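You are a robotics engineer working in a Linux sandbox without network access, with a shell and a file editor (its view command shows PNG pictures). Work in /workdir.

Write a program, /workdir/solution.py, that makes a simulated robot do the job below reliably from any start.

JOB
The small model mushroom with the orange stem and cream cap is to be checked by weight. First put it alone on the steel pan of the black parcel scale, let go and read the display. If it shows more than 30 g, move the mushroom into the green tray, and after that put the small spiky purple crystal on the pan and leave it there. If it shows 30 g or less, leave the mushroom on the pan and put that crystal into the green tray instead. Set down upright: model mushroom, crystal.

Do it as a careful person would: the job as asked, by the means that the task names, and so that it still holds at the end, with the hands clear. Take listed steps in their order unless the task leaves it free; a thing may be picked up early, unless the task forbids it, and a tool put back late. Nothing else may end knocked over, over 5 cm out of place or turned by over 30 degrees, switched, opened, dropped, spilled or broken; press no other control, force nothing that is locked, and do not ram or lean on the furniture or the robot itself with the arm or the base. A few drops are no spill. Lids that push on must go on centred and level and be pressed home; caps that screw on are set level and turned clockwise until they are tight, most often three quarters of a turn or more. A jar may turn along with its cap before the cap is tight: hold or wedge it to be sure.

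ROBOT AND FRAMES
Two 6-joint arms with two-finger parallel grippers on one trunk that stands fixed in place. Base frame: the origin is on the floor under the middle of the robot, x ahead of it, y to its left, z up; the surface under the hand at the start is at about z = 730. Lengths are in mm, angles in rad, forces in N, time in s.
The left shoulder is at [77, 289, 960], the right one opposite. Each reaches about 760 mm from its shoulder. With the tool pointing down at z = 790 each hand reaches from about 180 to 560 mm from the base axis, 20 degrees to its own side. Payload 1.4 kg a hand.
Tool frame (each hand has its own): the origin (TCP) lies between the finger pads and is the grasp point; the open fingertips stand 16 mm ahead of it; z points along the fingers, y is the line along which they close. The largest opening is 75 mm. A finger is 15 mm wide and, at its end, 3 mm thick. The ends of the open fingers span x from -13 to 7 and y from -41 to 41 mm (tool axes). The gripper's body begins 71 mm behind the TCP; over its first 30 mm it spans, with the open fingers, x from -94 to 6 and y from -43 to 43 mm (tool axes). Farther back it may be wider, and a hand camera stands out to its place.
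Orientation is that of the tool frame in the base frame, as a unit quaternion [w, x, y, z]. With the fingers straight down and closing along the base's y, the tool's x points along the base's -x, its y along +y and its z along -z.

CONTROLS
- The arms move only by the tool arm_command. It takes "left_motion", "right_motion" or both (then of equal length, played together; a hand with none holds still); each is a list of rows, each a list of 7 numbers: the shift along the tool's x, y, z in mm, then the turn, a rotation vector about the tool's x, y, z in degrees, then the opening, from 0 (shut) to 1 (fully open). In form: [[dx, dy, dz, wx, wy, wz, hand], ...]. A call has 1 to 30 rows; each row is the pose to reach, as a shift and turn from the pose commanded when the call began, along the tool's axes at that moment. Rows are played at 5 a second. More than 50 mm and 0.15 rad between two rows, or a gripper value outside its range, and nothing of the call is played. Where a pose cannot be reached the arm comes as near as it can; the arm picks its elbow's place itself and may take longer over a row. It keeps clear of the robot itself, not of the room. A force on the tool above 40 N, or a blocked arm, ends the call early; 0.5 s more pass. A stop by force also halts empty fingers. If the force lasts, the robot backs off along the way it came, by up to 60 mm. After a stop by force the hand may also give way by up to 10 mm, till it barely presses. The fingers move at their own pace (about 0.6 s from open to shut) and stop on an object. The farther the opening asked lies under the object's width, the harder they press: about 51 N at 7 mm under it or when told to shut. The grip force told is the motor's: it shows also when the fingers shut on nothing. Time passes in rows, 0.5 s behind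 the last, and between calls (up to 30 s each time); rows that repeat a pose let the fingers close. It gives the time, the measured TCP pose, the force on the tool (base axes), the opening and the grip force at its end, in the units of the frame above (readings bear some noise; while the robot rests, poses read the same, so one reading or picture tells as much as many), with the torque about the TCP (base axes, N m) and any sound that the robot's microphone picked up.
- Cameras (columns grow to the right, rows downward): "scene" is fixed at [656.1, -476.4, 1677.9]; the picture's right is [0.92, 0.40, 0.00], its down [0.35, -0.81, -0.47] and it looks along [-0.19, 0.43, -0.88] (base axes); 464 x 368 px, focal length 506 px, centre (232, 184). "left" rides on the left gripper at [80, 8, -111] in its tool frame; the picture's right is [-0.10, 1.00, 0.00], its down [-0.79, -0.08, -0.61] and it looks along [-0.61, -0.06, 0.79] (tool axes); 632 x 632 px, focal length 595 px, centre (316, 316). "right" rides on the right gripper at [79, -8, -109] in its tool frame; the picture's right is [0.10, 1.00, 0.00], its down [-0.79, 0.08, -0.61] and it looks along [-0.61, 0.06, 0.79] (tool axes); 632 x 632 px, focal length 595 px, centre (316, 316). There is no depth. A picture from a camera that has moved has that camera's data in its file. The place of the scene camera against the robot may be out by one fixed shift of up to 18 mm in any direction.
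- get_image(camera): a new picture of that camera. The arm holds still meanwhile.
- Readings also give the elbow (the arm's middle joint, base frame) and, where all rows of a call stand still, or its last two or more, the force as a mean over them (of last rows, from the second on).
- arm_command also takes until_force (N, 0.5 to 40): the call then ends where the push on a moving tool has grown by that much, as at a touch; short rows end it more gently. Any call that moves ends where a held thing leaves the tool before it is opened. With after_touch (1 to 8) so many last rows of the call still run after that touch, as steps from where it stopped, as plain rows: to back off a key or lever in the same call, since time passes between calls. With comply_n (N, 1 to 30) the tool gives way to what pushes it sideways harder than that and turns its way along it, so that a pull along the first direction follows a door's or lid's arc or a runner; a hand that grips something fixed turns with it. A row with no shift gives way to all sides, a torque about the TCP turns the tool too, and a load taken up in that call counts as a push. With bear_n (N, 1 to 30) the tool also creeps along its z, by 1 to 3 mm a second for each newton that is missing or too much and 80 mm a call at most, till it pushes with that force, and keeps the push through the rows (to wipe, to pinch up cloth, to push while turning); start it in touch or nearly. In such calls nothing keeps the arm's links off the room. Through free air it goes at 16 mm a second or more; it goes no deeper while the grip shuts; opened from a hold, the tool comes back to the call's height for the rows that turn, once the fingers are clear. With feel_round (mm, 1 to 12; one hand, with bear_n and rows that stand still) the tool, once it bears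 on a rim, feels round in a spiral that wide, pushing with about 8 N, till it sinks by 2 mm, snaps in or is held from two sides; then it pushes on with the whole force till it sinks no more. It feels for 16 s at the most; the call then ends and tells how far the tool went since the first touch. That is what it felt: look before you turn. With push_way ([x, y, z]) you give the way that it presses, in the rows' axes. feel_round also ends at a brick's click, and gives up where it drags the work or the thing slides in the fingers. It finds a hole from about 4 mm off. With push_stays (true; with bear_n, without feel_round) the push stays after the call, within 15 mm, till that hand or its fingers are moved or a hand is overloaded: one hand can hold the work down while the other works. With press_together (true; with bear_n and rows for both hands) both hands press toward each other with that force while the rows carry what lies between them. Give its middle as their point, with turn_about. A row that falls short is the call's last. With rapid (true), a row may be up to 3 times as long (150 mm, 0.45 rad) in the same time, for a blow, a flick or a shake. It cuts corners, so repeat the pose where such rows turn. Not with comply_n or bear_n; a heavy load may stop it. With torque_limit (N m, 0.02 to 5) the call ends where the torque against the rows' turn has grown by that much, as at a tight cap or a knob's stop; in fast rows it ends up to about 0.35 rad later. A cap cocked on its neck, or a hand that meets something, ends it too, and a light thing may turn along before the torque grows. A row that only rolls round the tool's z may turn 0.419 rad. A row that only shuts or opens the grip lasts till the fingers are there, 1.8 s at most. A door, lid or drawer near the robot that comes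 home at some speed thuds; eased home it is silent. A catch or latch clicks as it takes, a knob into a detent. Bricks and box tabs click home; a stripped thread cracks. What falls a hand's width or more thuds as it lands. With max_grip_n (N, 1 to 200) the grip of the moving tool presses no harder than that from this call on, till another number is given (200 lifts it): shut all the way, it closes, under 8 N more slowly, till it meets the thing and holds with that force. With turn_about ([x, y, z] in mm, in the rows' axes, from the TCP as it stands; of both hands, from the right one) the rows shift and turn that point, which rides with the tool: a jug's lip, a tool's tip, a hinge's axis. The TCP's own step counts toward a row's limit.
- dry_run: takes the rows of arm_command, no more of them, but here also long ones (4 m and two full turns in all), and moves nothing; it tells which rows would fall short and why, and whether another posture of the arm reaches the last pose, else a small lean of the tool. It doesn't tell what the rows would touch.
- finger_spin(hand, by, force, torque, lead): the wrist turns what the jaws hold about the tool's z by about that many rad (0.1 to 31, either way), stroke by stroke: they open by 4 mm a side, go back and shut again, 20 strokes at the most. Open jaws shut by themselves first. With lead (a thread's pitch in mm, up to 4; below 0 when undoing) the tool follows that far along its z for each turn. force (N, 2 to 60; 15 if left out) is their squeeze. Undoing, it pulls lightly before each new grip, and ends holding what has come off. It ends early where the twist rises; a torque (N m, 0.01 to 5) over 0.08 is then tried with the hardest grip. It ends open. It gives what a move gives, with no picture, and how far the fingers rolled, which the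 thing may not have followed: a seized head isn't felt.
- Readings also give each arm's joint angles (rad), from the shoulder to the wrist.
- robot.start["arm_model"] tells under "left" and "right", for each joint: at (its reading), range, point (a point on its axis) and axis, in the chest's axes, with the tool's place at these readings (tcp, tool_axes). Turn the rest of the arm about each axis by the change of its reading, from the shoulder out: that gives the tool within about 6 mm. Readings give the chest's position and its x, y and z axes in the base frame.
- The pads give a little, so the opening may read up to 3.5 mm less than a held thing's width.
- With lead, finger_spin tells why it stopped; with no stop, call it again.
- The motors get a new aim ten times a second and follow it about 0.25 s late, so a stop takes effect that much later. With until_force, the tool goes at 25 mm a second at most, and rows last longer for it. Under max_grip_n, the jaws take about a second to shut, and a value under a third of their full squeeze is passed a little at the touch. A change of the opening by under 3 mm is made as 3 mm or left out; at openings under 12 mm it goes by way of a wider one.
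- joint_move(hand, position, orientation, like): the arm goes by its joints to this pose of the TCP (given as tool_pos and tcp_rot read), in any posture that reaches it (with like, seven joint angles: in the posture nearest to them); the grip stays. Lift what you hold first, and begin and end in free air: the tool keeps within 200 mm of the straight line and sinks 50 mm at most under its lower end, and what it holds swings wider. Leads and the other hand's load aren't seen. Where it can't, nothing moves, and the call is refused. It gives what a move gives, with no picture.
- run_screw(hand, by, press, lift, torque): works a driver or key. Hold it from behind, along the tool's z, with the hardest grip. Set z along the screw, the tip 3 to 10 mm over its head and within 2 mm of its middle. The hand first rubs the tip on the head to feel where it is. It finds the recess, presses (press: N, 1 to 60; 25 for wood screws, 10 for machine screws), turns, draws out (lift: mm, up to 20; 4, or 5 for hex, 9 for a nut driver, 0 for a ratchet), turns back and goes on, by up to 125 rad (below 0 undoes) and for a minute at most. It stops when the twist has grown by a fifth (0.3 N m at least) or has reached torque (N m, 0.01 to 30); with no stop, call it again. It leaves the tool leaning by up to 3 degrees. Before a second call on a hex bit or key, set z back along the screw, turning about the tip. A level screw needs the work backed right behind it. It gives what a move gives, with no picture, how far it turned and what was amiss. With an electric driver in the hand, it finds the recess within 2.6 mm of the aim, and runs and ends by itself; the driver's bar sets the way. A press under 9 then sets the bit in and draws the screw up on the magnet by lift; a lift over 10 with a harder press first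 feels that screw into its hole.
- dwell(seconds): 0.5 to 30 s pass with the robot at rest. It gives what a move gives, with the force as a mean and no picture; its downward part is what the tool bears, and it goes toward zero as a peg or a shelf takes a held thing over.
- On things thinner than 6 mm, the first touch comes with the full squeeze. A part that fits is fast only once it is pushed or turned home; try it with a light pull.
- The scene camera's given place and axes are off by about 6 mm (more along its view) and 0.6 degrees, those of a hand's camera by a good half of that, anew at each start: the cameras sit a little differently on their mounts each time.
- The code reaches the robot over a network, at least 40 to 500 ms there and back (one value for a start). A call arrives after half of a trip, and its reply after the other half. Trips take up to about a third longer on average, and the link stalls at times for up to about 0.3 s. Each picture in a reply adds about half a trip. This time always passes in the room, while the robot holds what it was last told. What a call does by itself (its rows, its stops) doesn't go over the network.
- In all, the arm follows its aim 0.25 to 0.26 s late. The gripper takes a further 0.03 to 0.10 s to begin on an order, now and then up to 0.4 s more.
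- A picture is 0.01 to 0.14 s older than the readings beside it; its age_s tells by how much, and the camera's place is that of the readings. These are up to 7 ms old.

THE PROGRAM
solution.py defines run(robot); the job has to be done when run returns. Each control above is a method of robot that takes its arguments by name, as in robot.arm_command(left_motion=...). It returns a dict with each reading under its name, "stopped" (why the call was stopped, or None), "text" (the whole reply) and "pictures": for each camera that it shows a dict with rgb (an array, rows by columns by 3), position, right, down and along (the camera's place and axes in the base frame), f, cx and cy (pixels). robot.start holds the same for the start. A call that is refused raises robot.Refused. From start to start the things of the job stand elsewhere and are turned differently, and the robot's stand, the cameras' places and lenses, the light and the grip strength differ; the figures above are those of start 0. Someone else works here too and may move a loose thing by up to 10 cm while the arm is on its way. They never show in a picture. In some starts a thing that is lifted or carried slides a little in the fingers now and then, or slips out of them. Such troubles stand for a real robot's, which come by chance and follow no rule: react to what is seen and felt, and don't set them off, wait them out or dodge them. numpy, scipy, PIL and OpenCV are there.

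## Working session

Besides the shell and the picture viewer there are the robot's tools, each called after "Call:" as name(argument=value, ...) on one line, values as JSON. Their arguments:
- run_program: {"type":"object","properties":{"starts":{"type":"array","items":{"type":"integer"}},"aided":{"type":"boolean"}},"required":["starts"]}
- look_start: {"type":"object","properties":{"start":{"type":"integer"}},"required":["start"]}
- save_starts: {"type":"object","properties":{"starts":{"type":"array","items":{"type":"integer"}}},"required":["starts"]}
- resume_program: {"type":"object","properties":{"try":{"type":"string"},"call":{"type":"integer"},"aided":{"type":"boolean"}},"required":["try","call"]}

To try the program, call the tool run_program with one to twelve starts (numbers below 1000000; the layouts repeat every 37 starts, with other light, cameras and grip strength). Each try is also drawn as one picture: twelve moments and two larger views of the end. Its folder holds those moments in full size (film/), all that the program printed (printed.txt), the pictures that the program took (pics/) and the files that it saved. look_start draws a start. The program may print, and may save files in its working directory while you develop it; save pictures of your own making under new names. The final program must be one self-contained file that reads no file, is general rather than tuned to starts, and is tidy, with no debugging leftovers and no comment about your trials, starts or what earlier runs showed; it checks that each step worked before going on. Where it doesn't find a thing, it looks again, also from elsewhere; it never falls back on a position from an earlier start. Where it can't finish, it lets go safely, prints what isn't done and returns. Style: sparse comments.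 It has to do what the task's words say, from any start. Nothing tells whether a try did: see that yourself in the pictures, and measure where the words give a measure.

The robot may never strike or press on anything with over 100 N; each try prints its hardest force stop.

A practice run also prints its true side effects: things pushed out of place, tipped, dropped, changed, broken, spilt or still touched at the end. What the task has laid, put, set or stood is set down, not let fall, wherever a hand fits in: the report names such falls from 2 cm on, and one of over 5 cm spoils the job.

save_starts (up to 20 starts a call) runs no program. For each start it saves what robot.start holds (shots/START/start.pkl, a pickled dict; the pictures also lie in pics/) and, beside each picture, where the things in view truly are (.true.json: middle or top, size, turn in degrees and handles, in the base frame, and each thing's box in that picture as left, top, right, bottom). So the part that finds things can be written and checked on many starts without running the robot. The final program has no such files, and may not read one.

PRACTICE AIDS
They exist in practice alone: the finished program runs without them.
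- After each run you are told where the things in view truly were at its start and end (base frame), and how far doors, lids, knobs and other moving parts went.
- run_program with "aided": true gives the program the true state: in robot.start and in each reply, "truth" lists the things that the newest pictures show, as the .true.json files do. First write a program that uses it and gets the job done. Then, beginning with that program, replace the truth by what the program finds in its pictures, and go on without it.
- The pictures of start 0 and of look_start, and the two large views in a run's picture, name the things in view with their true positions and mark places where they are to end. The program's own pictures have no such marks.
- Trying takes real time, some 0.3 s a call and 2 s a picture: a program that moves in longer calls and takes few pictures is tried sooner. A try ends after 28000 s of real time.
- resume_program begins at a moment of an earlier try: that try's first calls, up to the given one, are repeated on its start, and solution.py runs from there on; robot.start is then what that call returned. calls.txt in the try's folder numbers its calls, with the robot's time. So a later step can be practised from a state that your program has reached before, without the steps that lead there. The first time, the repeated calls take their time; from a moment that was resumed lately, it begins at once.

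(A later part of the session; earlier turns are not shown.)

Call:
run_program(starts=[82,83,84,85,86,87,88,89,90,91,92,94])

```text
start 82: the program ran to its end; ended at 164 s after 127 calls; force stops 0; side effects: none; picture: runs/028_start82/film.png
truly, at the start (base frame, mm): model mushroom middle [414.0, -227.0, 761.0], turned -105.0 degrees; parcel scale pan top [418.0, 90.0, 748.0], turned -90.0 degrees; finished parts tray middle [583.0, -5.0, 740.0], turned 90.0 degrees; model crystal middle [329.0, -82.0, 751.0], turned 135.0 degrees; parcel scale tare button middle [314.0, 35.0, 749.0], slid to -0.0 (shut 0.0, open 2.0); model frog middle [400.0, -160.0, 745.0], turned -142.0 degrees; model penguin middle [335.0, -150.0, 747.0], turned -144.0 degrees; model turtle middle [336.0, -208.0, 738.0], turned -121.0 degrees; model cat middle [319.0, -268.0, 750.0], turned -126.0 degrees; parcel scale middle [400.0, 90.0, 739.0], turned -90.0 degrees; ring diorama middle [400.0, -365.0, 829.0], turned -142.0 degrees; first jointed lizard sixth link middle [560.0, -248.0, 735.0], turned to -14.0 degrees (shut -30.0, open 30.0); first jointed lizard fifth link middle [587.0, -236.0, 736.0], turned to -22.0 degrees (shut -30.0, open 30.0); first jointed lizard fourth link middle [610.0, -217.0, 736.0], turned to -16.0 degrees (shut -30.0, open 30.0); second jointed lizard sixth link middle [595.0, -280.0, 735.0], turned to -14.0 degrees (shut -30.0, open 30.0); first jointed lizard third link middle [624.0, -192.0, 737.0], turned to 8.0 degrees (shut -30.0, open 30.0)
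truly, at the end (base frame, mm): model mushroom middle [589.0, -5.0, 765.0], turned -47.0 degrees; parcel scale pan top [418.0, 90.0, 748.0], turned -90.0 degrees; finished parts tray middle [583.0, -5.0, 740.0], turned 90.0 degrees; model crystal middle [409.0, 99.0, 769.0], turned 163.0 degrees; ring diorama middle [400.0, -365.0, 829.0], turned -142.0 degrees; model cat middle [319.0, -268.0, 750.0], turned -126.0 degrees; model turtle middle [336.0, -208.0, 738.0], turned -121.0 degrees; model penguin middle [335.0, -150.0, 747.0], turned -144.0 degrees
truly, parts that move: parcel scale tare button slides from 0 (shut) to 2 (open) mm: -0 at the start, -0 to -0 on the way, -0 at the end; first jointed lizard sixth link turns from -30 (shut) to 30 (open) degrees: -14 at the start, -14 to -14 on the way, -14 at the end; first jointed lizard fifth link turns from -30 (shut) to 30 (open) degrees: -22 at the start, -22 to -22 on the way, -22 at the end; first jointed lizard fourth link turns from -30 (shut) to 30 (open) degrees: -16 at the start, -16 to -16 on the way, -16 at the end; second jointed lizard sixth link turns from -30 (shut) to 30 (open) degrees: -14 at the start, -14 to -14 on the way, -14 at the end; first jointed lizard third link turns from -30 (shut) to 30 (open) degrees: 8 at the start, 8 to 8 on the way, 8 at the end; first jointed lizard second link turns from -30 (shut) to 30 (open) degrees: 18 at the start, 18 to 18 on the way, 18 at the end; second jointed lizard fifth link turns from -30 (shut) to 30 (open) degrees: -22 at the start, -22 to -22 on the way, -22 at the end
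The display shows 55 g.
Done.

start 83: the program ran to its end; ended at 193 s after 140 calls; force stops 0; side effects: none; picture: runs/028_start83/film.png
truly, at the start (base frame, mm): model mushroom middle [590.0, -227.0, 761.0], turned -32.0 degrees; parcel scale pan top [518.0, 90.0, 748.0], turned -90.0 degrees; finished parts tray middle [716.0, 47.0, 740.0], turned -14.0 degrees; model crystal middle [452.0, -79.0, 751.0], turned 13.0 degrees; parcel scale tare button middle [414.0, 35.0, 749.0], slid to -0.0 (shut 0.0, open 2.0); ring diorama middle [500.0, -365.0, 829.0], turned -142.0 degrees; parcel scale middle [500.0, 90.0, 739.0], turned -90.0 degrees; model cat middle [419.0, -268.0, 750.0], turned -126.0 degrees; model penguin middle [435.0, -150.0, 747.0], turned -144.0 degrees; model turtle middle [436.0, -208.0, 738.0], turned -121.0 degrees; model frog middle [500.0, -160.0, 745.0], turned -142.0 degrees
truly, at the end (base frame, mm): model mushroom middle [688.0, 55.0, 765.0], turned 66.0 degrees; parcel scale pan top [518.0, 90.0, 748.0], turned -90.0 degrees; finished parts tray middle [716.0, 47.0, 740.0], turned -14.0 degrees; model crystal middle [526.0, 83.0, 769.0], turned 33.0 degrees; ring diorama middle [500.0, -365.0, 829.0], turned -142.0 degrees; model cat middle [419.0, -268.0, 750.0], turned -126.0 degrees; model turtle middle [436.0, -208.0, 738.0], turned -121.0 degrees
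truly, parts that move: parcel scale tare button slides from 0 (shut) to 2 (open) mm: -0 at the start, -0 to -0 on the way, -0 at the end; first jointed lizard sixth link turns from -30 (shut) to 30 (open) degrees: -14 at the start, -14 to -14 on the way, -14 at the end; first jointed lizard fifth link turns from -30 (shut) to 30 (open) degrees: -22 at the start, -22 to -22 on the way, -22 at the end; first jointed lizard fourth link turns from -30 (shut) to 30 (open) degrees: -16 at the start, -16 to -16 on the way, -16 at the end; first jointed lizard third link turns from -30 (shut) to 30 (open) degrees: 8 at the start, 8 to 8 on the way, 8 at the end; first jointed lizard second link turns from -30 (shut) to 30 (open) degrees: 18 at the start, 18 to 18 on the way, 18 at the end; second jointed lizard sixth link turns from -30 (shut) to 30 (open) degrees: -14 at the start, -14 to -14 on the way, -14 at the end; first jointed lizard first link turns from -30 (shut) to 30 (open) degrees: 14 at the start, 14 to 14 on the way, 14 at the end
The display shows 55 g.
Done.

start 84: the program ran to its end; ended at 176 s after 140 calls; force stops 0; side effects: none; picture: runs/028_start84/film.png
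truly, at the start (base frame, mm): model mushroom middle [542.0, -294.0, 761.0], turned -83.0 degrees; parcel scale pan top [418.0, 90.0, 748.0], turned -90.0 degrees; finished parts tray middle [636.0, 25.0, 740.0], turned 3.0 degrees; model crystal middle [450.0, -71.0, 751.0], turned 130.0 degrees; ring diorama middle [400.0, -365.0, 829.0], turned -142.0 degrees; parcel scale tare button middle [314.0, 35.0, 749.0], slid to -0.0 (shut 0.0, open 2.0); parcel scale middle [400.0, 90.0, 739.0], turned -90.0 degrees; model cat middle [319.0, -268.0, 750.0], turned -126.0 degrees; model penguin middle [335.0, -150.0, 747.0], turned -144.0 degrees; model frog middle [400.0, -160.0, 745.0], turned -142.0 degrees; model turtle middle [336.0, -208.0, 738.0], turned -121.0 degrees; first jointed lizard sixth link middle [560.0, -248.0, 735.0], turned to -14.0 degrees (shut -30.0, open 30.0); second jointed lizard sixth link middle [595.0, -280.0, 735.0], turned to -14.0 degrees (shut -30.0, open 30.0)
truly, at the end (base frame, mm): model mushroom middle [637.0, 25.0, 765.0], turned 41.0 degrees; parcel scale pan top [418.0, 90.0, 748.0], turned -90.0 degrees; finished parts tray middle [636.0, 25.0, 740.0], turned 3.0 degrees; model crystal middle [426.0, 91.0, 769.0], turned 146.0 degrees; ring diorama middle [392.0, -368.0, 829.0], turned -141.0 degrees; model cat middle [319.0, -268.0, 750.0], turned -126.0 degrees; model turtle middle [336.0, -208.0, 738.0], turned -121.0 degrees
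truly, parts that move: parcel scale tare button slides from 0 (shut) to 2 (open) mm: -0 at the start, -0 to -0 on the way, -0 at the end; first jointed lizard sixth link turns from -30 (shut) to 30 (open) degrees: -14 at the start, -14 to -14 on the way, -14 at the end; second jointed lizard sixth link turns from -30 (shut) to 30 (open) degrees: -14 at the start, -14 to -14 on the way, -14 at the end; first jointed lizard fifth link turns from -30 (shut) to 30 (open) degrees: -22 at the start, -22 to -22 on the way, -22 at the end; first jointed lizard fourth link turns from -30 (shut) to 30 (open) degrees: -16 at the start, -16 to -16 on the way, -16 at the end; first jointed lizard third link turns from -30 (shut) to 30 (open) degrees: 8 at the start, 8 to 8 on the way, 8 at the end; second jointed lizard fifth link turns from -30 (shut) to 30 (open) degrees: -22 at the start, -22 to -22 on the way, -22 at the end; second jointed lizard fourth link turns from -30 (shut) to 30 (open) degrees: -16 at the start, -16 to -16 on the way, -16 at the end
The display shows 55 g.
Done.

start 85: the program ran to its end; ended at 197 s after 146 calls; force stops 0; side effects: none; picture: runs/028_start85/film.png
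truly, at the start (base frame, mm): model mushroom middle [521.0, -163.0, 761.0], turned -121.0 degrees; parcel scale pan top [418.0, 140.0, 748.0], turned -90.0 degrees; finished parts tray middle [624.0, 225.0, 740.0], turned 158.0 degrees; model crystal middle [376.0, 14.0, 751.0], turned 130.0 degrees; parcel scale middle [400.0, 140.0, 739.0], turned -90.0 degrees; ring diorama middle [400.0, -315.0, 829.0], turned -142.0 degrees; parcel scale tare button middle [314.0, 85.0, 749.0], slid to -0.0 (shut 0.0, open 2.0); model cat middle [320.0, -218.0, 750.0], turned -126.0 degrees; model penguin middle [335.0, -100.0, 747.0], turned -144.0 degrees; model frog middle [400.0, -110.0, 745.0], turned -142.0 degrees; model turtle middle [336.0, -158.0, 738.0], turned -121.0 degrees; second jointed lizard sixth link middle [595.0, -230.0, 735.0], turned to -14.0 degrees (shut -30.0, open 30.0); first jointed lizard sixth link middle [560.0, -198.0, 735.0], turned to -14.0 degrees (shut -30.0, open 30.0); ring diorama middle [720.0, -330.0, 829.0], turned -145.0 degrees; second jointed lizard fifth link middle [622.0, -229.0, 735.0], turned to -22.0 degrees (shut -30.0, open 30.0); first jointed lizard fifth link middle [588.0, -186.0, 736.0], turned to -22.0 degrees (shut -30.0, open 30.0)
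truly, at the end (base frame, mm): model mushroom middle [622.0, 223.0, 765.0], turned -11.0 degrees; parcel scale pan top [418.0, 140.0, 748.0], turned -90.0 degrees; finished parts tray middle [624.0, 225.0, 740.0], turned 158.0 degrees; model crystal middle [416.0, 143.0, 769.0], turned 151.0 degrees; ring diorama middle [400.0, -315.0, 829.0], turned -142.0 degrees; model cat middle [320.0, -218.0, 750.0], turned -126.0 degrees; model turtle middle [336.0, -158.0, 738.0], turned -121.0 degrees
truly, parts that move: parcel scale tare button slides from 0 (shut) to 2 (open) mm: -0 at the start, -0 to -0 on the way, -0 at the end; second jointed lizard sixth link turns from -30 (shut) to 30 (open) degrees: -14 at the start, -14 to -14 on the way, -14 at the end; first jointed lizard sixth link turns from -30 (shut) to 30 (open) degrees: -14 at the start, -14 to -14 on the way, -14 at the end; second jointed lizard fifth link turns from -30 (shut) to 30 (open) degrees: -22 at the start, -22 to -22 on the way, -22 at the end; first jointed lizard fifth link turns from -30 (shut) to 30 (open) degrees: -22 at the start, -22 to -22 on the way, -22 at the end; second jointed lizard fourth link turns from -30 (shut) to 30 (open) degrees: -16 at the start, -16 to -16 on the way, -16 at the end; first jointed lizard fourth link turns from -30 (shut) to 30 (open) degrees: -16 at the start, -16 to -16 on the way, -16 at the end; first jointed lizard third link turns from -30 (shut) to 30 (open) degrees: 8 at the start, 8 to 8 on the way, 8 at the end
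Trying again: the mushroom is not where it was.
The display shows 55 g.
Done.

start 86: the program ran to its end; ended at 10 s after 8 calls; force stops 0; side effects: none; picture: runs/028_start86/film.png
truly, at the start (base frame, mm): model mushroom middle [453.0, -237.0, 761.0], turned -15.0 degrees; parcel scale pan top [418.0, 90.0, 748.0], turned -90.0 degrees; finished parts tray middle [647.0, 122.0, 740.0], turned -166.0 degrees; model crystal middle [428.0, -61.0, 751.0], turned -142.0 degrees; ring diorama middle [396.0, -370.0, 829.0], turned -132.0 degrees; parcel scale tare button middle [314.0, 35.0, 749.0], slid to -0.0 (shut 0.0, open 2.0); parcel scale middle [400.0, 90.0, 739.0], turned -90.0 degrees; model cat middle [320.0, -268.0, 750.0], turned -126.0 degrees; model penguin middle [335.0, -150.0, 747.0], turned -144.0 degrees; model turtle middle [336.0, -208.0, 738.0], turned -121.0 degrees; model frog middle [400.0, -160.0, 745.0], turned -142.0 degrees; first jointed lizard sixth link middle [560.0, -248.0, 735.0], turned to -14.0 degrees (shut -30.0, open 30.0); second jointed lizard sixth link middle [595.0, -280.0, 735.0], turned to -14.0 degrees (shut -30.0, open 30.0); second jointed lizard fifth link middle [622.0, -279.0, 735.0], turned to -22.0 degrees (shut -30.0, open 30.0); ring diorama middle [720.0, -380.0, 829.0], turned -145.0 degrees; first jointed lizard fifth link middle [588.0, -236.0, 736.0], turned to -22.0 degrees (shut -30.0, open 30.0)
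truly, at the end (base frame, mm): model mushroom middle [453.0, -237.0, 761.0], turned -15.0 degrees; parcel scale pan top [418.0, 90.0, 748.0], turned -90.0 degrees; finished parts tray middle [647.0, 122.0, 740.0], turned -166.0 degrees; model crystal middle [428.0, -61.0, 751.0], turned -142.0 degrees; ring diorama middle [396.0, -370.0, 829.0], turned -132.0 degrees; model cat middle [320.0, -268.0, 750.0], turned -126.0 degrees
truly, parts that move: parcel scale tare button slides from 0 (shut) to 2 (open) mm: -0 at the start, -0 to -0 on the way, -0 at the end; first jointed lizard sixth link turns from -30 (shut) to 30 (open) degrees: -14 at the start, -14 to -14 on the way, -14 at the end; second jointed lizard sixth link turns from -30 (shut) to 30 (open) degrees: -14 at the start, -14 to -14 on the way, -14 at the end; second jointed lizard fifth link turns from -30 (shut) to 30 (open) degrees: -22 at the start, -22 to -22 on the way, -22 at the end; first jointed lizard fifth link turns from -30 (shut) to 30 (open) degrees: -22 at the start, -22 to -22 on the way, -22 at the end
on.py", line 1282, in prepare
    scene = self.survey()
  File "solution.py", line 1611, in g
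    try: r = f(*a, **k)
             ~^^^^^^^^^
  File "solution.py", line 1218, in survey
    if room.tray is None or shifted(view, room.tray.to_room(TRAY_SHAPE), room.shapes(15)[2:], view.green):
                                                                         ~~~~~~~~~~~^^^^
  File "solution.py", line 688, in shapes
    return [self.scale.to_room(SCALE_SHAPE), self.tray.to_room(TRAY_SHAPE)] + things
            ^^^^^^^^^^^^^^^^^^
AttributeError: 'NoneType' object has no attribute 'to_room'

start 87: the program ran to its end; ended at 193 s after 140 calls; force stops 0; side effects: none; picture: runs/028_start87/film.png
truly, at the start (base frame, mm): model mushroom middle [528.0, -161.0, 761.0], turned -50.0 degrees; parcel scale pan top [418.0, 90.0, 748.0], turned -90.0 degrees; finished parts tray middle [577.0, 82.0, 740.0], turned -92.0 degrees; model crystal middle [418.0, -46.0, 751.0], turned -49.0 degrees; parcel scale middle [400.0, 90.0, 739.0], turned -90.0 degrees; ring diorama middle [400.0, -365.0, 829.0], turned -142.0 degrees; parcel scale tare button middle [314.0, 35.0, 749.0], slid to -0.0 (shut 0.0, open 2.0); model cat middle [319.0, -268.0, 750.0], turned -126.0 degrees; model penguin middle [335.0, -150.0, 747.0], turned -144.0 degrees; model turtle middle [336.0, -208.0, 738.0], turned -121.0 degrees; model frog middle [400.0, -160.0, 745.0], turned -142.0 degrees; first jointed lizard sixth link middle [560.0, -248.0, 735.0], turned to -14.0 degrees (shut -30.0, open 30.0); second jointed lizard sixth link middle [595.0, -280.0, 735.0], turned to -14.0 degrees (shut -30.0, open 30.0); second jointed lizard fifth link middle [622.0, -279.0, 735.0], turned to -22.0 degrees (shut -30.0, open 30.0); ring diorama middle [720.0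, -380.0, 829.0], turned -145.0 degrees; first jointed lizard fifth link middle [587.0, -236.0, 736.0], turned to -22.0 degrees (shut -30.0, open 30.0)
truly, at the end (base frame, mm): model mushroom middle [578.0, 83.0, 765.0], turned -15.0 degrees; parcel scale pan top [418.0, 90.0, 748.0], turned -90.0 degrees; finished parts tray middle [577.0, 82.0, 740.0], turned -92.0 degrees; model crystal middle [423.0, 94.0, 769.0], turned -37.0 degrees; ring diorama middle [400.0, -365.0, 829.0], turned -142.0 degrees; model cat middle [319.0, -268.0, 750.0], turned -126.0 degrees; model turtle middle [336.0, -208.0, 738.0], turned -121.0 degrees; model penguin middle [335.0, -150.0, 747.0], turned -144.0 degrees; model frog middle [400.0, -160.0, 745.0], turned -142.0 degrees
truly, parts that move: parcel scale tare button slides from 0 (shut) to 2 (open) mm: -0 at the start, -0 to -0 on the way, -0 at the end; first jointed lizard sixth link turns from -30 (shut) to 30 (open) degrees: -14 at the start, -14 to -14 on the way, -14 at the end; second jointed lizard sixth link turns from -30 (shut) to 30 (open) degrees: -14 at the start, -14 to -14 on the way, -14 at the end; second jointed lizard fifth link turns from -30 (shut) to 30 (open) degrees: -22 at the start, -22 to -22 on the way, -22 at the end; first jointed lizard fifth link turns from -30 (shut) to 30 (open) degrees: -22 at the start, -22 to -22 on the way, -22 at the end; first jointed lizard fourth link turns from -30 (shut) to 30 (open) degrees: -16 at the start, -16 to -16 on the way, -16 at the end; first jointed lizard third link turns from -30 (shut) to 30 (open) degrees: 8 at the start, 8 to 8 on the way, 8 at the end; first jointed lizard second link turns from -30 (shut) to 30 (open) degrees: 18 at the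 start, 18 to 18 on the way, 18 at the end
Trying again: the mushroom is not where it was.
The display shows 55 g.
Done.

start 88: the program ran to its end; ended at 281 s after 207 calls; force stops 0; side effects: none; picture: runs/028_start88/film.png
truly, at the start (base frame, mm): model mushroom middle [522.0, -160.0, 761.0], turned -107.0 degrees; parcel scale pan top [468.0, 90.0, 748.0], turned -90.0 degrees; finished parts tray middle [695.0, 152.0, 740.0], turned 90.0 degrees; model crystal middle [510.0, -67.0, 751.0], turned -166.0 degrees; ring diorama middle [450.0, -365.0, 829.0], turned -142.0 degrees; parcel scale tare button middle [364.0, 35.0, 749.0], slid to -0.0 (shut 0.0, open 2.0); model cat middle [369.0, -268.0, 750.0], turned -126.0 degrees; parcel scale middle [450.0, 90.0, 739.0], turned -90.0 degrees; model turtle middle [386.0, -208.0, 738.0], turned -121.0 degrees; model penguin middle [385.0, -150.0, 747.0], turned -144.0 degrees; model frog middle [450.0, -160.0, 745.0], turned -142.0 degrees
truly, at the end (base frame, mm): model mushroom middle [701.0, 153.0, 765.0], turned 19.0 degrees; parcel scale pan top [468.0, 90.0, 748.0], turned -90.0 degrees; finished parts tray middle [695.0, 152.0, 740.0], turned 90.0 degrees; model crystal middle [474.0, 89.0, 769.0], turned -92.0 degrees; ring diorama middle [450.0, -365.0, 829.0], turned -142.0 degrees; model cat middle [369.0, -268.0, 750.0], turned -126.0 degrees; model turtle middle [386.0, -208.0, 738.0], turned -121.0 degrees; model penguin middle [385.0, -150.0, 747.0], turned -144.0 degrees
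truly, parts that move: parcel scale tare button slides from 0 (shut) to 2 (open) mm: -0 at the start, -0 to -0 on the way, -0 at the end; first jointed lizard sixth link turns from -30 (shut) to 30 (open) degrees: -14 at the start, -14 to -14 on the way, -14 at the end; first jointed lizard fifth link turns from -30 (shut) to 30 (open) degrees: -22 at the start, -22 to -22 on the way, -22 at the end; first jointed lizard fourth link turns from -30 (shut) to 30 (open) degrees: -16 at the start, -16 to -16 on the way, -16 at the end; second jointed lizard sixth link turns from -30 (shut) to 30 (open) degrees: -14 at the start, -14 to -14 on the way, -14 at the end; first jointed lizard third link turns from -30 (shut) to 30 (open) degrees: 8 at the start, 8 to 8 on the way, 8 at the end; first jointed lizard second link turns from -30 (shut) to 30 (open) degrees: 18 at the start, 18 to 18 on the way, 18 at the end; second jointed lizard fifth link turns from -30 (shut) to 30 (open) degrees: -22 at the start, -22 to -22 on the way, -22 at the end
Trying again: the mushroom is not where it was.
The display shows 55 g.
Trying again: the left arm stopped: stopped in row 5 (left hand): the held thing left the tool; the commanded pose is now the measured one.
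Trying again: the crystal is not where it was set down.
Done.

start 89: the program ran to its end; ended at 223 s after 132 calls; force stops 0; side effects: none; picture: runs/028_start89/film.png
truly, at the start (base frame, mm): model mushroom middle [465.0, -277.0, 761.0], turned -105.0 degrees; parcel scale pan top [468.0, 40.0, 748.0], turned -90.0 degrees; finished parts tray middle [666.0, -1.0, 740.0], turned 158.0 degrees; model crystal middle [505.0, -84.0, 751.0], turned -159.0 degrees; parcel scale tare button middle [364.0, -15.0, 749.0], slid to -0.0 (shut 0.0, open 2.0); parcel scale middle [450.0, 40.0, 739.0], turned -90.0 degrees; ring diorama middle [450.0, -415.0, 829.0], turned -142.0 degrees; model cat middle [370.0, -318.0, 750.0], turned -126.0 degrees; model penguin middle [385.0, -200.0, 747.0], turned -144.0 degrees; model frog middle [450.0, -210.0, 745.0], turned -142.0 degrees; model turtle middle [386.0, -258.0, 738.0], turned -121.0 degrees
truly, at the end (base frame, mm): model mushroom middle [652.0, 8.0, 765.0], turned -17.0 degrees; parcel scale pan top [468.0, 40.0, 748.0], turned -90.0 degrees; finished parts tray middle [666.0, -1.0, 740.0], turned 158.0 degrees; model crystal middle [467.0, 35.0, 769.0], turned -156.0 degrees; ring diorama middle [450.0, -415.0, 829.0], turned -142.0 degrees; model cat middle [370.0, -318.0, 750.0], turned -126.0 degrees; model turtle middle [386.0, -258.0, 738.0], turned -121.0 degrees; model penguin middle [385.0, -200.0, 747.0], turned -144.0 degrees; model frog middle [450.0, -210.0, 745.0], turned -142.0 degrees
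truly, parts that move: parcel scale tare button slides from 0 (shut) to 2 (open) mm: -0 at the start, -0 to -0 on the way, -0 at the end; first jointed lizard sixth link turns from -30 (shut) to 30 (open) degrees: -14 at the start, -14 to -14 on the way, -14 at the end; first jointed lizard fifth link turns from -30 (shut) to 30 (open) degrees: -22 at the start, -22 to -22 on the way, -22 at the end; first jointed lizard fourth link turns from -30 (shut) to 30 (open) degrees: -16 at the start, -16 to -16 on the way, -16 at the end; first jointed lizard third link turns from -30 (shut) to 30 (open) degrees: 8 at the start, 8 to 8 on the way, 8 at the end; first jointed lizard second link turns from -30 (shut) to 30 (open) degrees: 18 at the start, 18 to 18 on the way, 18 at the end; second jointed lizard sixth link turns from -30 (shut) to 30 (open) degrees: -14 at the start, -14 to -14 on the way, -14 at the end; second jointed lizard fifth link turns from -30 (shut) to 30 (open) degrees: -22 at the start, -22 to -22 on the way, -22 at the end
The display shows 55 g.
Trying again: the mushroom is not where it was set down.
Done.

start 90: the program ran to its end; ended at 221 s after 144 calls; force stops 0; side effects: none; picture: runs/028_start90/film.png
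truly, at the start (base frame, mm): model mushroom middle [478.0, -169.0, 761.0], turned 2.0 degrees; parcel scale pan top [418.0, 90.0, 748.0], turned -90.0 degrees; finished parts tray middle [654.0, 87.0, 740.0], turned -72.0 degrees; model crystal middle [392.0, -87.0, 751.0], turned 39.0 degrees; parcel scale middle [400.0, 90.0, 739.0], turned -90.0 degrees; ring diorama middle [400.0, -365.0, 829.0], turned -142.0 degrees; parcel scale tare button middle [314.0, 35.0, 749.0], slid to -0.0 (shut 0.0, open 2.0); model cat middle [319.0, -268.0, 750.0], turned -126.0 degrees; model turtle middle [336.0, -208.0, 738.0], turned -121.0 degrees; model penguin middle [335.0, -150.0, 747.0], turned -144.0 degrees; model frog middle [400.0, -160.0, 745.0], turned -142.0 degrees; first jointed lizard sixth link middle [560.0, -248.0, 735.0], turned to -14.0 degrees (shut -30.0, open 30.0)
truly, at the end (base frame, mm): model mushroom middle [658.0, 89.0, 765.0], turned 73.0 degrees; parcel scale pan top [418.0, 90.0, 748.0], turned -90.0 degrees; finished parts tray middle [654.0, 87.0, 740.0], turned -72.0 degrees; model crystal middle [428.0, 85.0, 769.0], turned 59.0 degrees; ring diorama middle [400.0, -365.0, 829.0], turned -142.0 degrees; model cat middle [319.0, -268.0, 750.0], turned -126.0 degrees; model turtle middle [336.0, -208.0, 738.0], turned -121.0 degrees; model penguin middle [335.0, -150.0, 747.0], turned -144.0 degrees
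truly, parts that move: parcel scale tare button slides from 0 (shut) to 2 (open) mm: -0 at the start, -0 to -0 on the way, -0 at the end; first jointed lizard sixth link turns from -30 (shut) to 30 (open) degrees: -14 at the start, -14 to -14 on the way, -14 at the end; first jointed lizard fifth link turns from -30 (shut) to 30 (open) degrees: -22 at the start, -22 to -22 on the way, -22 at the end; first jointed lizard fourth link turns from -30 (shut) to 30 (open) degrees: -16 at the start, -16 to -16 on the way, -16 at the end; second jointed lizard sixth link turns from -30 (shut) to 30 (open) degrees: -14 at the start, -14 to -14 on the way, -14 at the end; first jointed lizard third link turns from -30 (shut) to 30 (open) degrees: 8 at the start, 8 to 8 on the way, 8 at the end; first jointed lizard second link turns from -30 (shut) to 30 (open) degrees: 18 at the start, 18 to 18 on the way, 18 at the end; second jointed lizard fifth link turns from -30 (shut) to 30 (open) degrees: -22 at the start, -22 to -22 on the way, -22 at the end
The display shows 55 g.
Trying again: the mushroom is not where it was.
Done.

start 91: the program ran to its end; ended at 174 s after 130 calls; force stops 0; side effects: none; picture: runs/028_start91/film.png
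truly, at the start (base frame, mm): model mushroom middle [560.0, -248.0, 761.0], turned -65.0 degrees; parcel scale pan top [468.0, 40.0, 748.0], turned -90.0 degrees; finished parts tray middle [690.0, 26.0, 740.0], turned -73.0 degrees; model crystal middle [538.0, -127.0, 751.0], turned 9.0 degrees; parcel scale tare button middle [364.0, -15.0, 749.0], slid to -0.0 (shut 0.0, open 2.0); parcel scale middle [450.0, 40.0, 739.0], turned -90.0 degrees; ring diorama middle [450.0, -415.0, 829.0], turned -142.0 degrees; model cat middle [369.0, -318.0, 750.0], turned -126.0 degrees; model penguin middle [385.0, -200.0, 747.0], turned -144.0 degrees; model turtle middle [386.0, -258.0, 738.0], turned -121.0 degrees; model frog middle [450.0, -210.0, 745.0], turned -142.0 degrees
truly, at the end (base frame, mm): model mushroom middle [681.0, 54.0, 765.0], turned 31.0 degrees; parcel scale pan top [468.0, 40.0, 748.0], turned -90.0 degrees; finished parts tray middle [690.0, 26.0, 740.0], turned -73.0 degrees; model crystal middle [459.0, 35.0, 769.0], turned 33.0 degrees; ring diorama middle [450.0, -415.0, 829.0], turned -142.0 degrees; model cat middle [369.0, -318.0, 750.0], turned -126.0 degrees; model turtle middle [386.0, -258.0, 738.0], turned -121.0 degrees; model penguin middle [385.0, -200.0, 747.0], turned -144.0 degrees; model frog middle [450.0, -210.0, 745.0], turned -142.0 degrees
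truly, parts that move: parcel scale tare button slides from 0 (shut) to 2 (open) mm: -0 at the start, -0 to -0 on the way, -0 at the end; first jointed lizard sixth link turns from -30 (shut) to 30 (open) degrees: -14 at the start, -14 to -14 on the way, -14 at the end; first jointed lizard fifth link turns from -30 (shut) to 30 (open) degrees: -22 at the start, -22 to -22 on the way, -22 at the end; first jointed lizard fourth link turns from -30 (shut) to 30 (open) degrees: -16 at the start, -16 to -16 on the way, -16 at the end; second jointed lizard sixth link turns from -30 (shut) to 30 (open) degrees: -14 at the start, -14 to -14 on the way, -14 at the end; first jointed lizard third link turns from -30 (shut) to 30 (open) degrees: 8 at the start, 8 to 8 on the way, 8 at the end; first jointed lizard second link turns from -30 (shut) to 30 (open) degrees: 18 at the start, 18 to 18 on the way, 18 at the end; second jointed lizard fifth link turns from -30 (shut) to 30 (open) degrees: -22 at the start, -22 to -22 on the way, -22 at the end
Trying again: the mushroom is not where it was.
The display shows 55 g.
Done.

start 92: the program ran to its end; ended at 190 s after 120 calls; force stops 0; side effects: none; picture: runs/028_start92/film.png
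truly, at the start (base frame, mm): model mushroom middle [532.0, -269.0, 761.0], turned -105.0 degrees; parcel scale pan top [468.0, 40.0, 748.0], turned -90.0 degrees; finished parts tray middle [681.0, -18.0, 740.0], turned -14.0 degrees; model crystal middle [489.0, -135.0, 751.0], turned -45.0 degrees; ring diorama middle [450.0, -415.0, 829.0], turned -142.0 degrees; parcel scale tare button middle [364.0, -15.0, 749.0], slid to -0.0 (shut 0.0, open 2.0); parcel scale middle [450.0, 40.0, 739.0], turned -90.0 degrees; model cat middle [369.0, -318.0, 750.0], turned -126.0 degrees; model turtle middle [386.0, -258.0, 738.0], turned -121.0 degrees; model penguin middle [385.0, -200.0, 747.0], turned -144.0 degrees; model frog middle [450.0, -210.0, 745.0], turned -142.0 degrees
truly, at the end (base frame, mm): model mushroom middle [668.0, -13.0, 765.0], turned 15.0 degrees; parcel scale pan top [468.0, 40.0, 748.0], turned -90.0 degrees; finished parts tray middle [681.0, -18.0, 740.0], turned -14.0 degrees; model crystal middle [475.0, 45.0, 769.0], turned -26.0 degrees; ring diorama middle [450.0, -415.0, 829.0], turned -142.0 degrees; model cat middle [369.0, -318.0, 750.0], turned -126.0 degrees; model turtle middle [386.0, -258.0, 738.0], turned -121.0 degrees; model penguin middle [385.0, -200.0, 747.0], turned -144.0 degrees; model frog middle [450.0, -210.0, 745.0], turned -142.0 degrees
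truly, parts that move: parcel scale tare button slides from 0 (shut) to 2 (open) mm: -0 at the start, -0 to -0 on the way, -0 at the end; first jointed lizard sixth link turns from -30 (shut) to 30 (open) degrees: -14 at the start, -14 to -14 on the way, -14 at the end; first jointed lizard fifth link turns from -30 (shut) to 30 (open) degrees: -22 at the start, -22 to -22 on the way, -22 at the end; first jointed lizard fourth link turns from -30 (shut) to 30 (open) degrees: -16 at the start, -16 to -16 on the way, -16 at the end; first jointed lizard third link turns from -30 (shut) to 30 (open) degrees: 8 at the start, 8 to 8 on the way, 8 at the end; first jointed lizard second link turns from -30 (shut) to 30 (open) degrees: 18 at the start, 18 to 18 on the way, 18 at the end; second jointed lizard sixth link turns from -30 (shut) to 30 (open) degrees: -14 at the start, -14 to -14 on the way, -14 at the end; second jointed lizard fifth link turns from -30 (shut) to 30 (open) degrees: -22 at the start, -22 to -22 on the way, -22 at the end
The display shows 55 g.
Done.

start 94: the program ran to its end; ended at 199 s after 140 calls; force stops 0; side effects: none; picture: runs/028_start94/film.png
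truly, at the start (base frame, mm): model mushroom middle [607.0, -135.0, 761.0], turned 14.0 degrees; parcel scale pan top [468.0, 140.0, 748.0], turned -90.0 degrees; finished parts tray middle [702.0, 200.0, 740.0], turned -7.0 degrees; model crystal middle [589.0, -28.0, 751.0], turned 104.0 degrees; parcel scale tare button middle [364.0, 85.0, 749.0], slid to -0.0 (shut 0.0, open 2.0); parcel scale middle [450.0, 140.0, 739.0], turned -90.0 degrees; ring diorama middle [450.0, -315.0, 829.0], turned -142.0 degrees; model cat middle [369.0, -218.0, 750.0], turned -126.0 degrees; model penguin middle [385.0, -100.0, 747.0], turned -144.0 degrees; model frog middle [450.0, -110.0, 745.0], turned -142.0 degrees; model turtle middle [386.0, -158.0, 738.0], turned -121.0 degrees; first jointed lizard sixth link middle [610.0, -198.0, 735.0], turned to -14.0 degrees (shut -30.0, open 30.0); second jointed lizard sixth link middle [645.0, -230.0, 735.0], turned to -14.0 degrees (shut -30.0, open 30.0)
truly, at the end (base frame, mm): model mushroom middle [690.0, 201.0, 765.0], turned 84.0 degrees; parcel scale pan top [468.0, 140.0, 748.0], turned -90.0 degrees; finished parts tray middle [702.0, 200.0, 740.0], turned -7.0 degrees; model crystal middle [477.0, 147.0, 769.0], turned 140.0 degrees; ring diorama middle [450.0, -315.0, 829.0], turned -142.0 degrees; model cat middle [369.0, -218.0, 750.0], turned -126.0 degrees
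truly, parts that move: parcel scale tare button slides from 0 (shut) to 2 (open) mm: -0 at the start, -0 to -0 on the way, -0 at the end; first jointed lizard sixth link turns from -30 (shut) to 30 (open) degrees: -14 at the start, -14 to -14 on the way, -14 at the end; second jointed lizard sixth link turns from -30 (shut) to 30 (open) degrees: -14 at the start, -14 to -14 on the way, -14 at the end; first jointed lizard first link turns from -30 (shut) to 30 (open) degrees: 14 at the start, 14 to 14 on the way, 14 at the end; first jointed lizard second link turns from -30 (shut) to 30 (open) degrees: 18 at the start, 18 to 18 on the way, 18 at the end; first jointed lizard fifth link turns from -30 (shut) to 30 (open) degrees: -22 at the start, -22 to -22 on the way, -22 at the end; first jointed lizard fourth link turns from -30 (shut) to 30 (open) degrees: -16 at the start, -16 to -16 on the way, -16 at the end; first jointed lizard third link turns from -30 (shut) to 30 (open) degrees: 8 at the start, 8 to 8 on the way, 8 at the end
The display shows 55 g.
Done.
```

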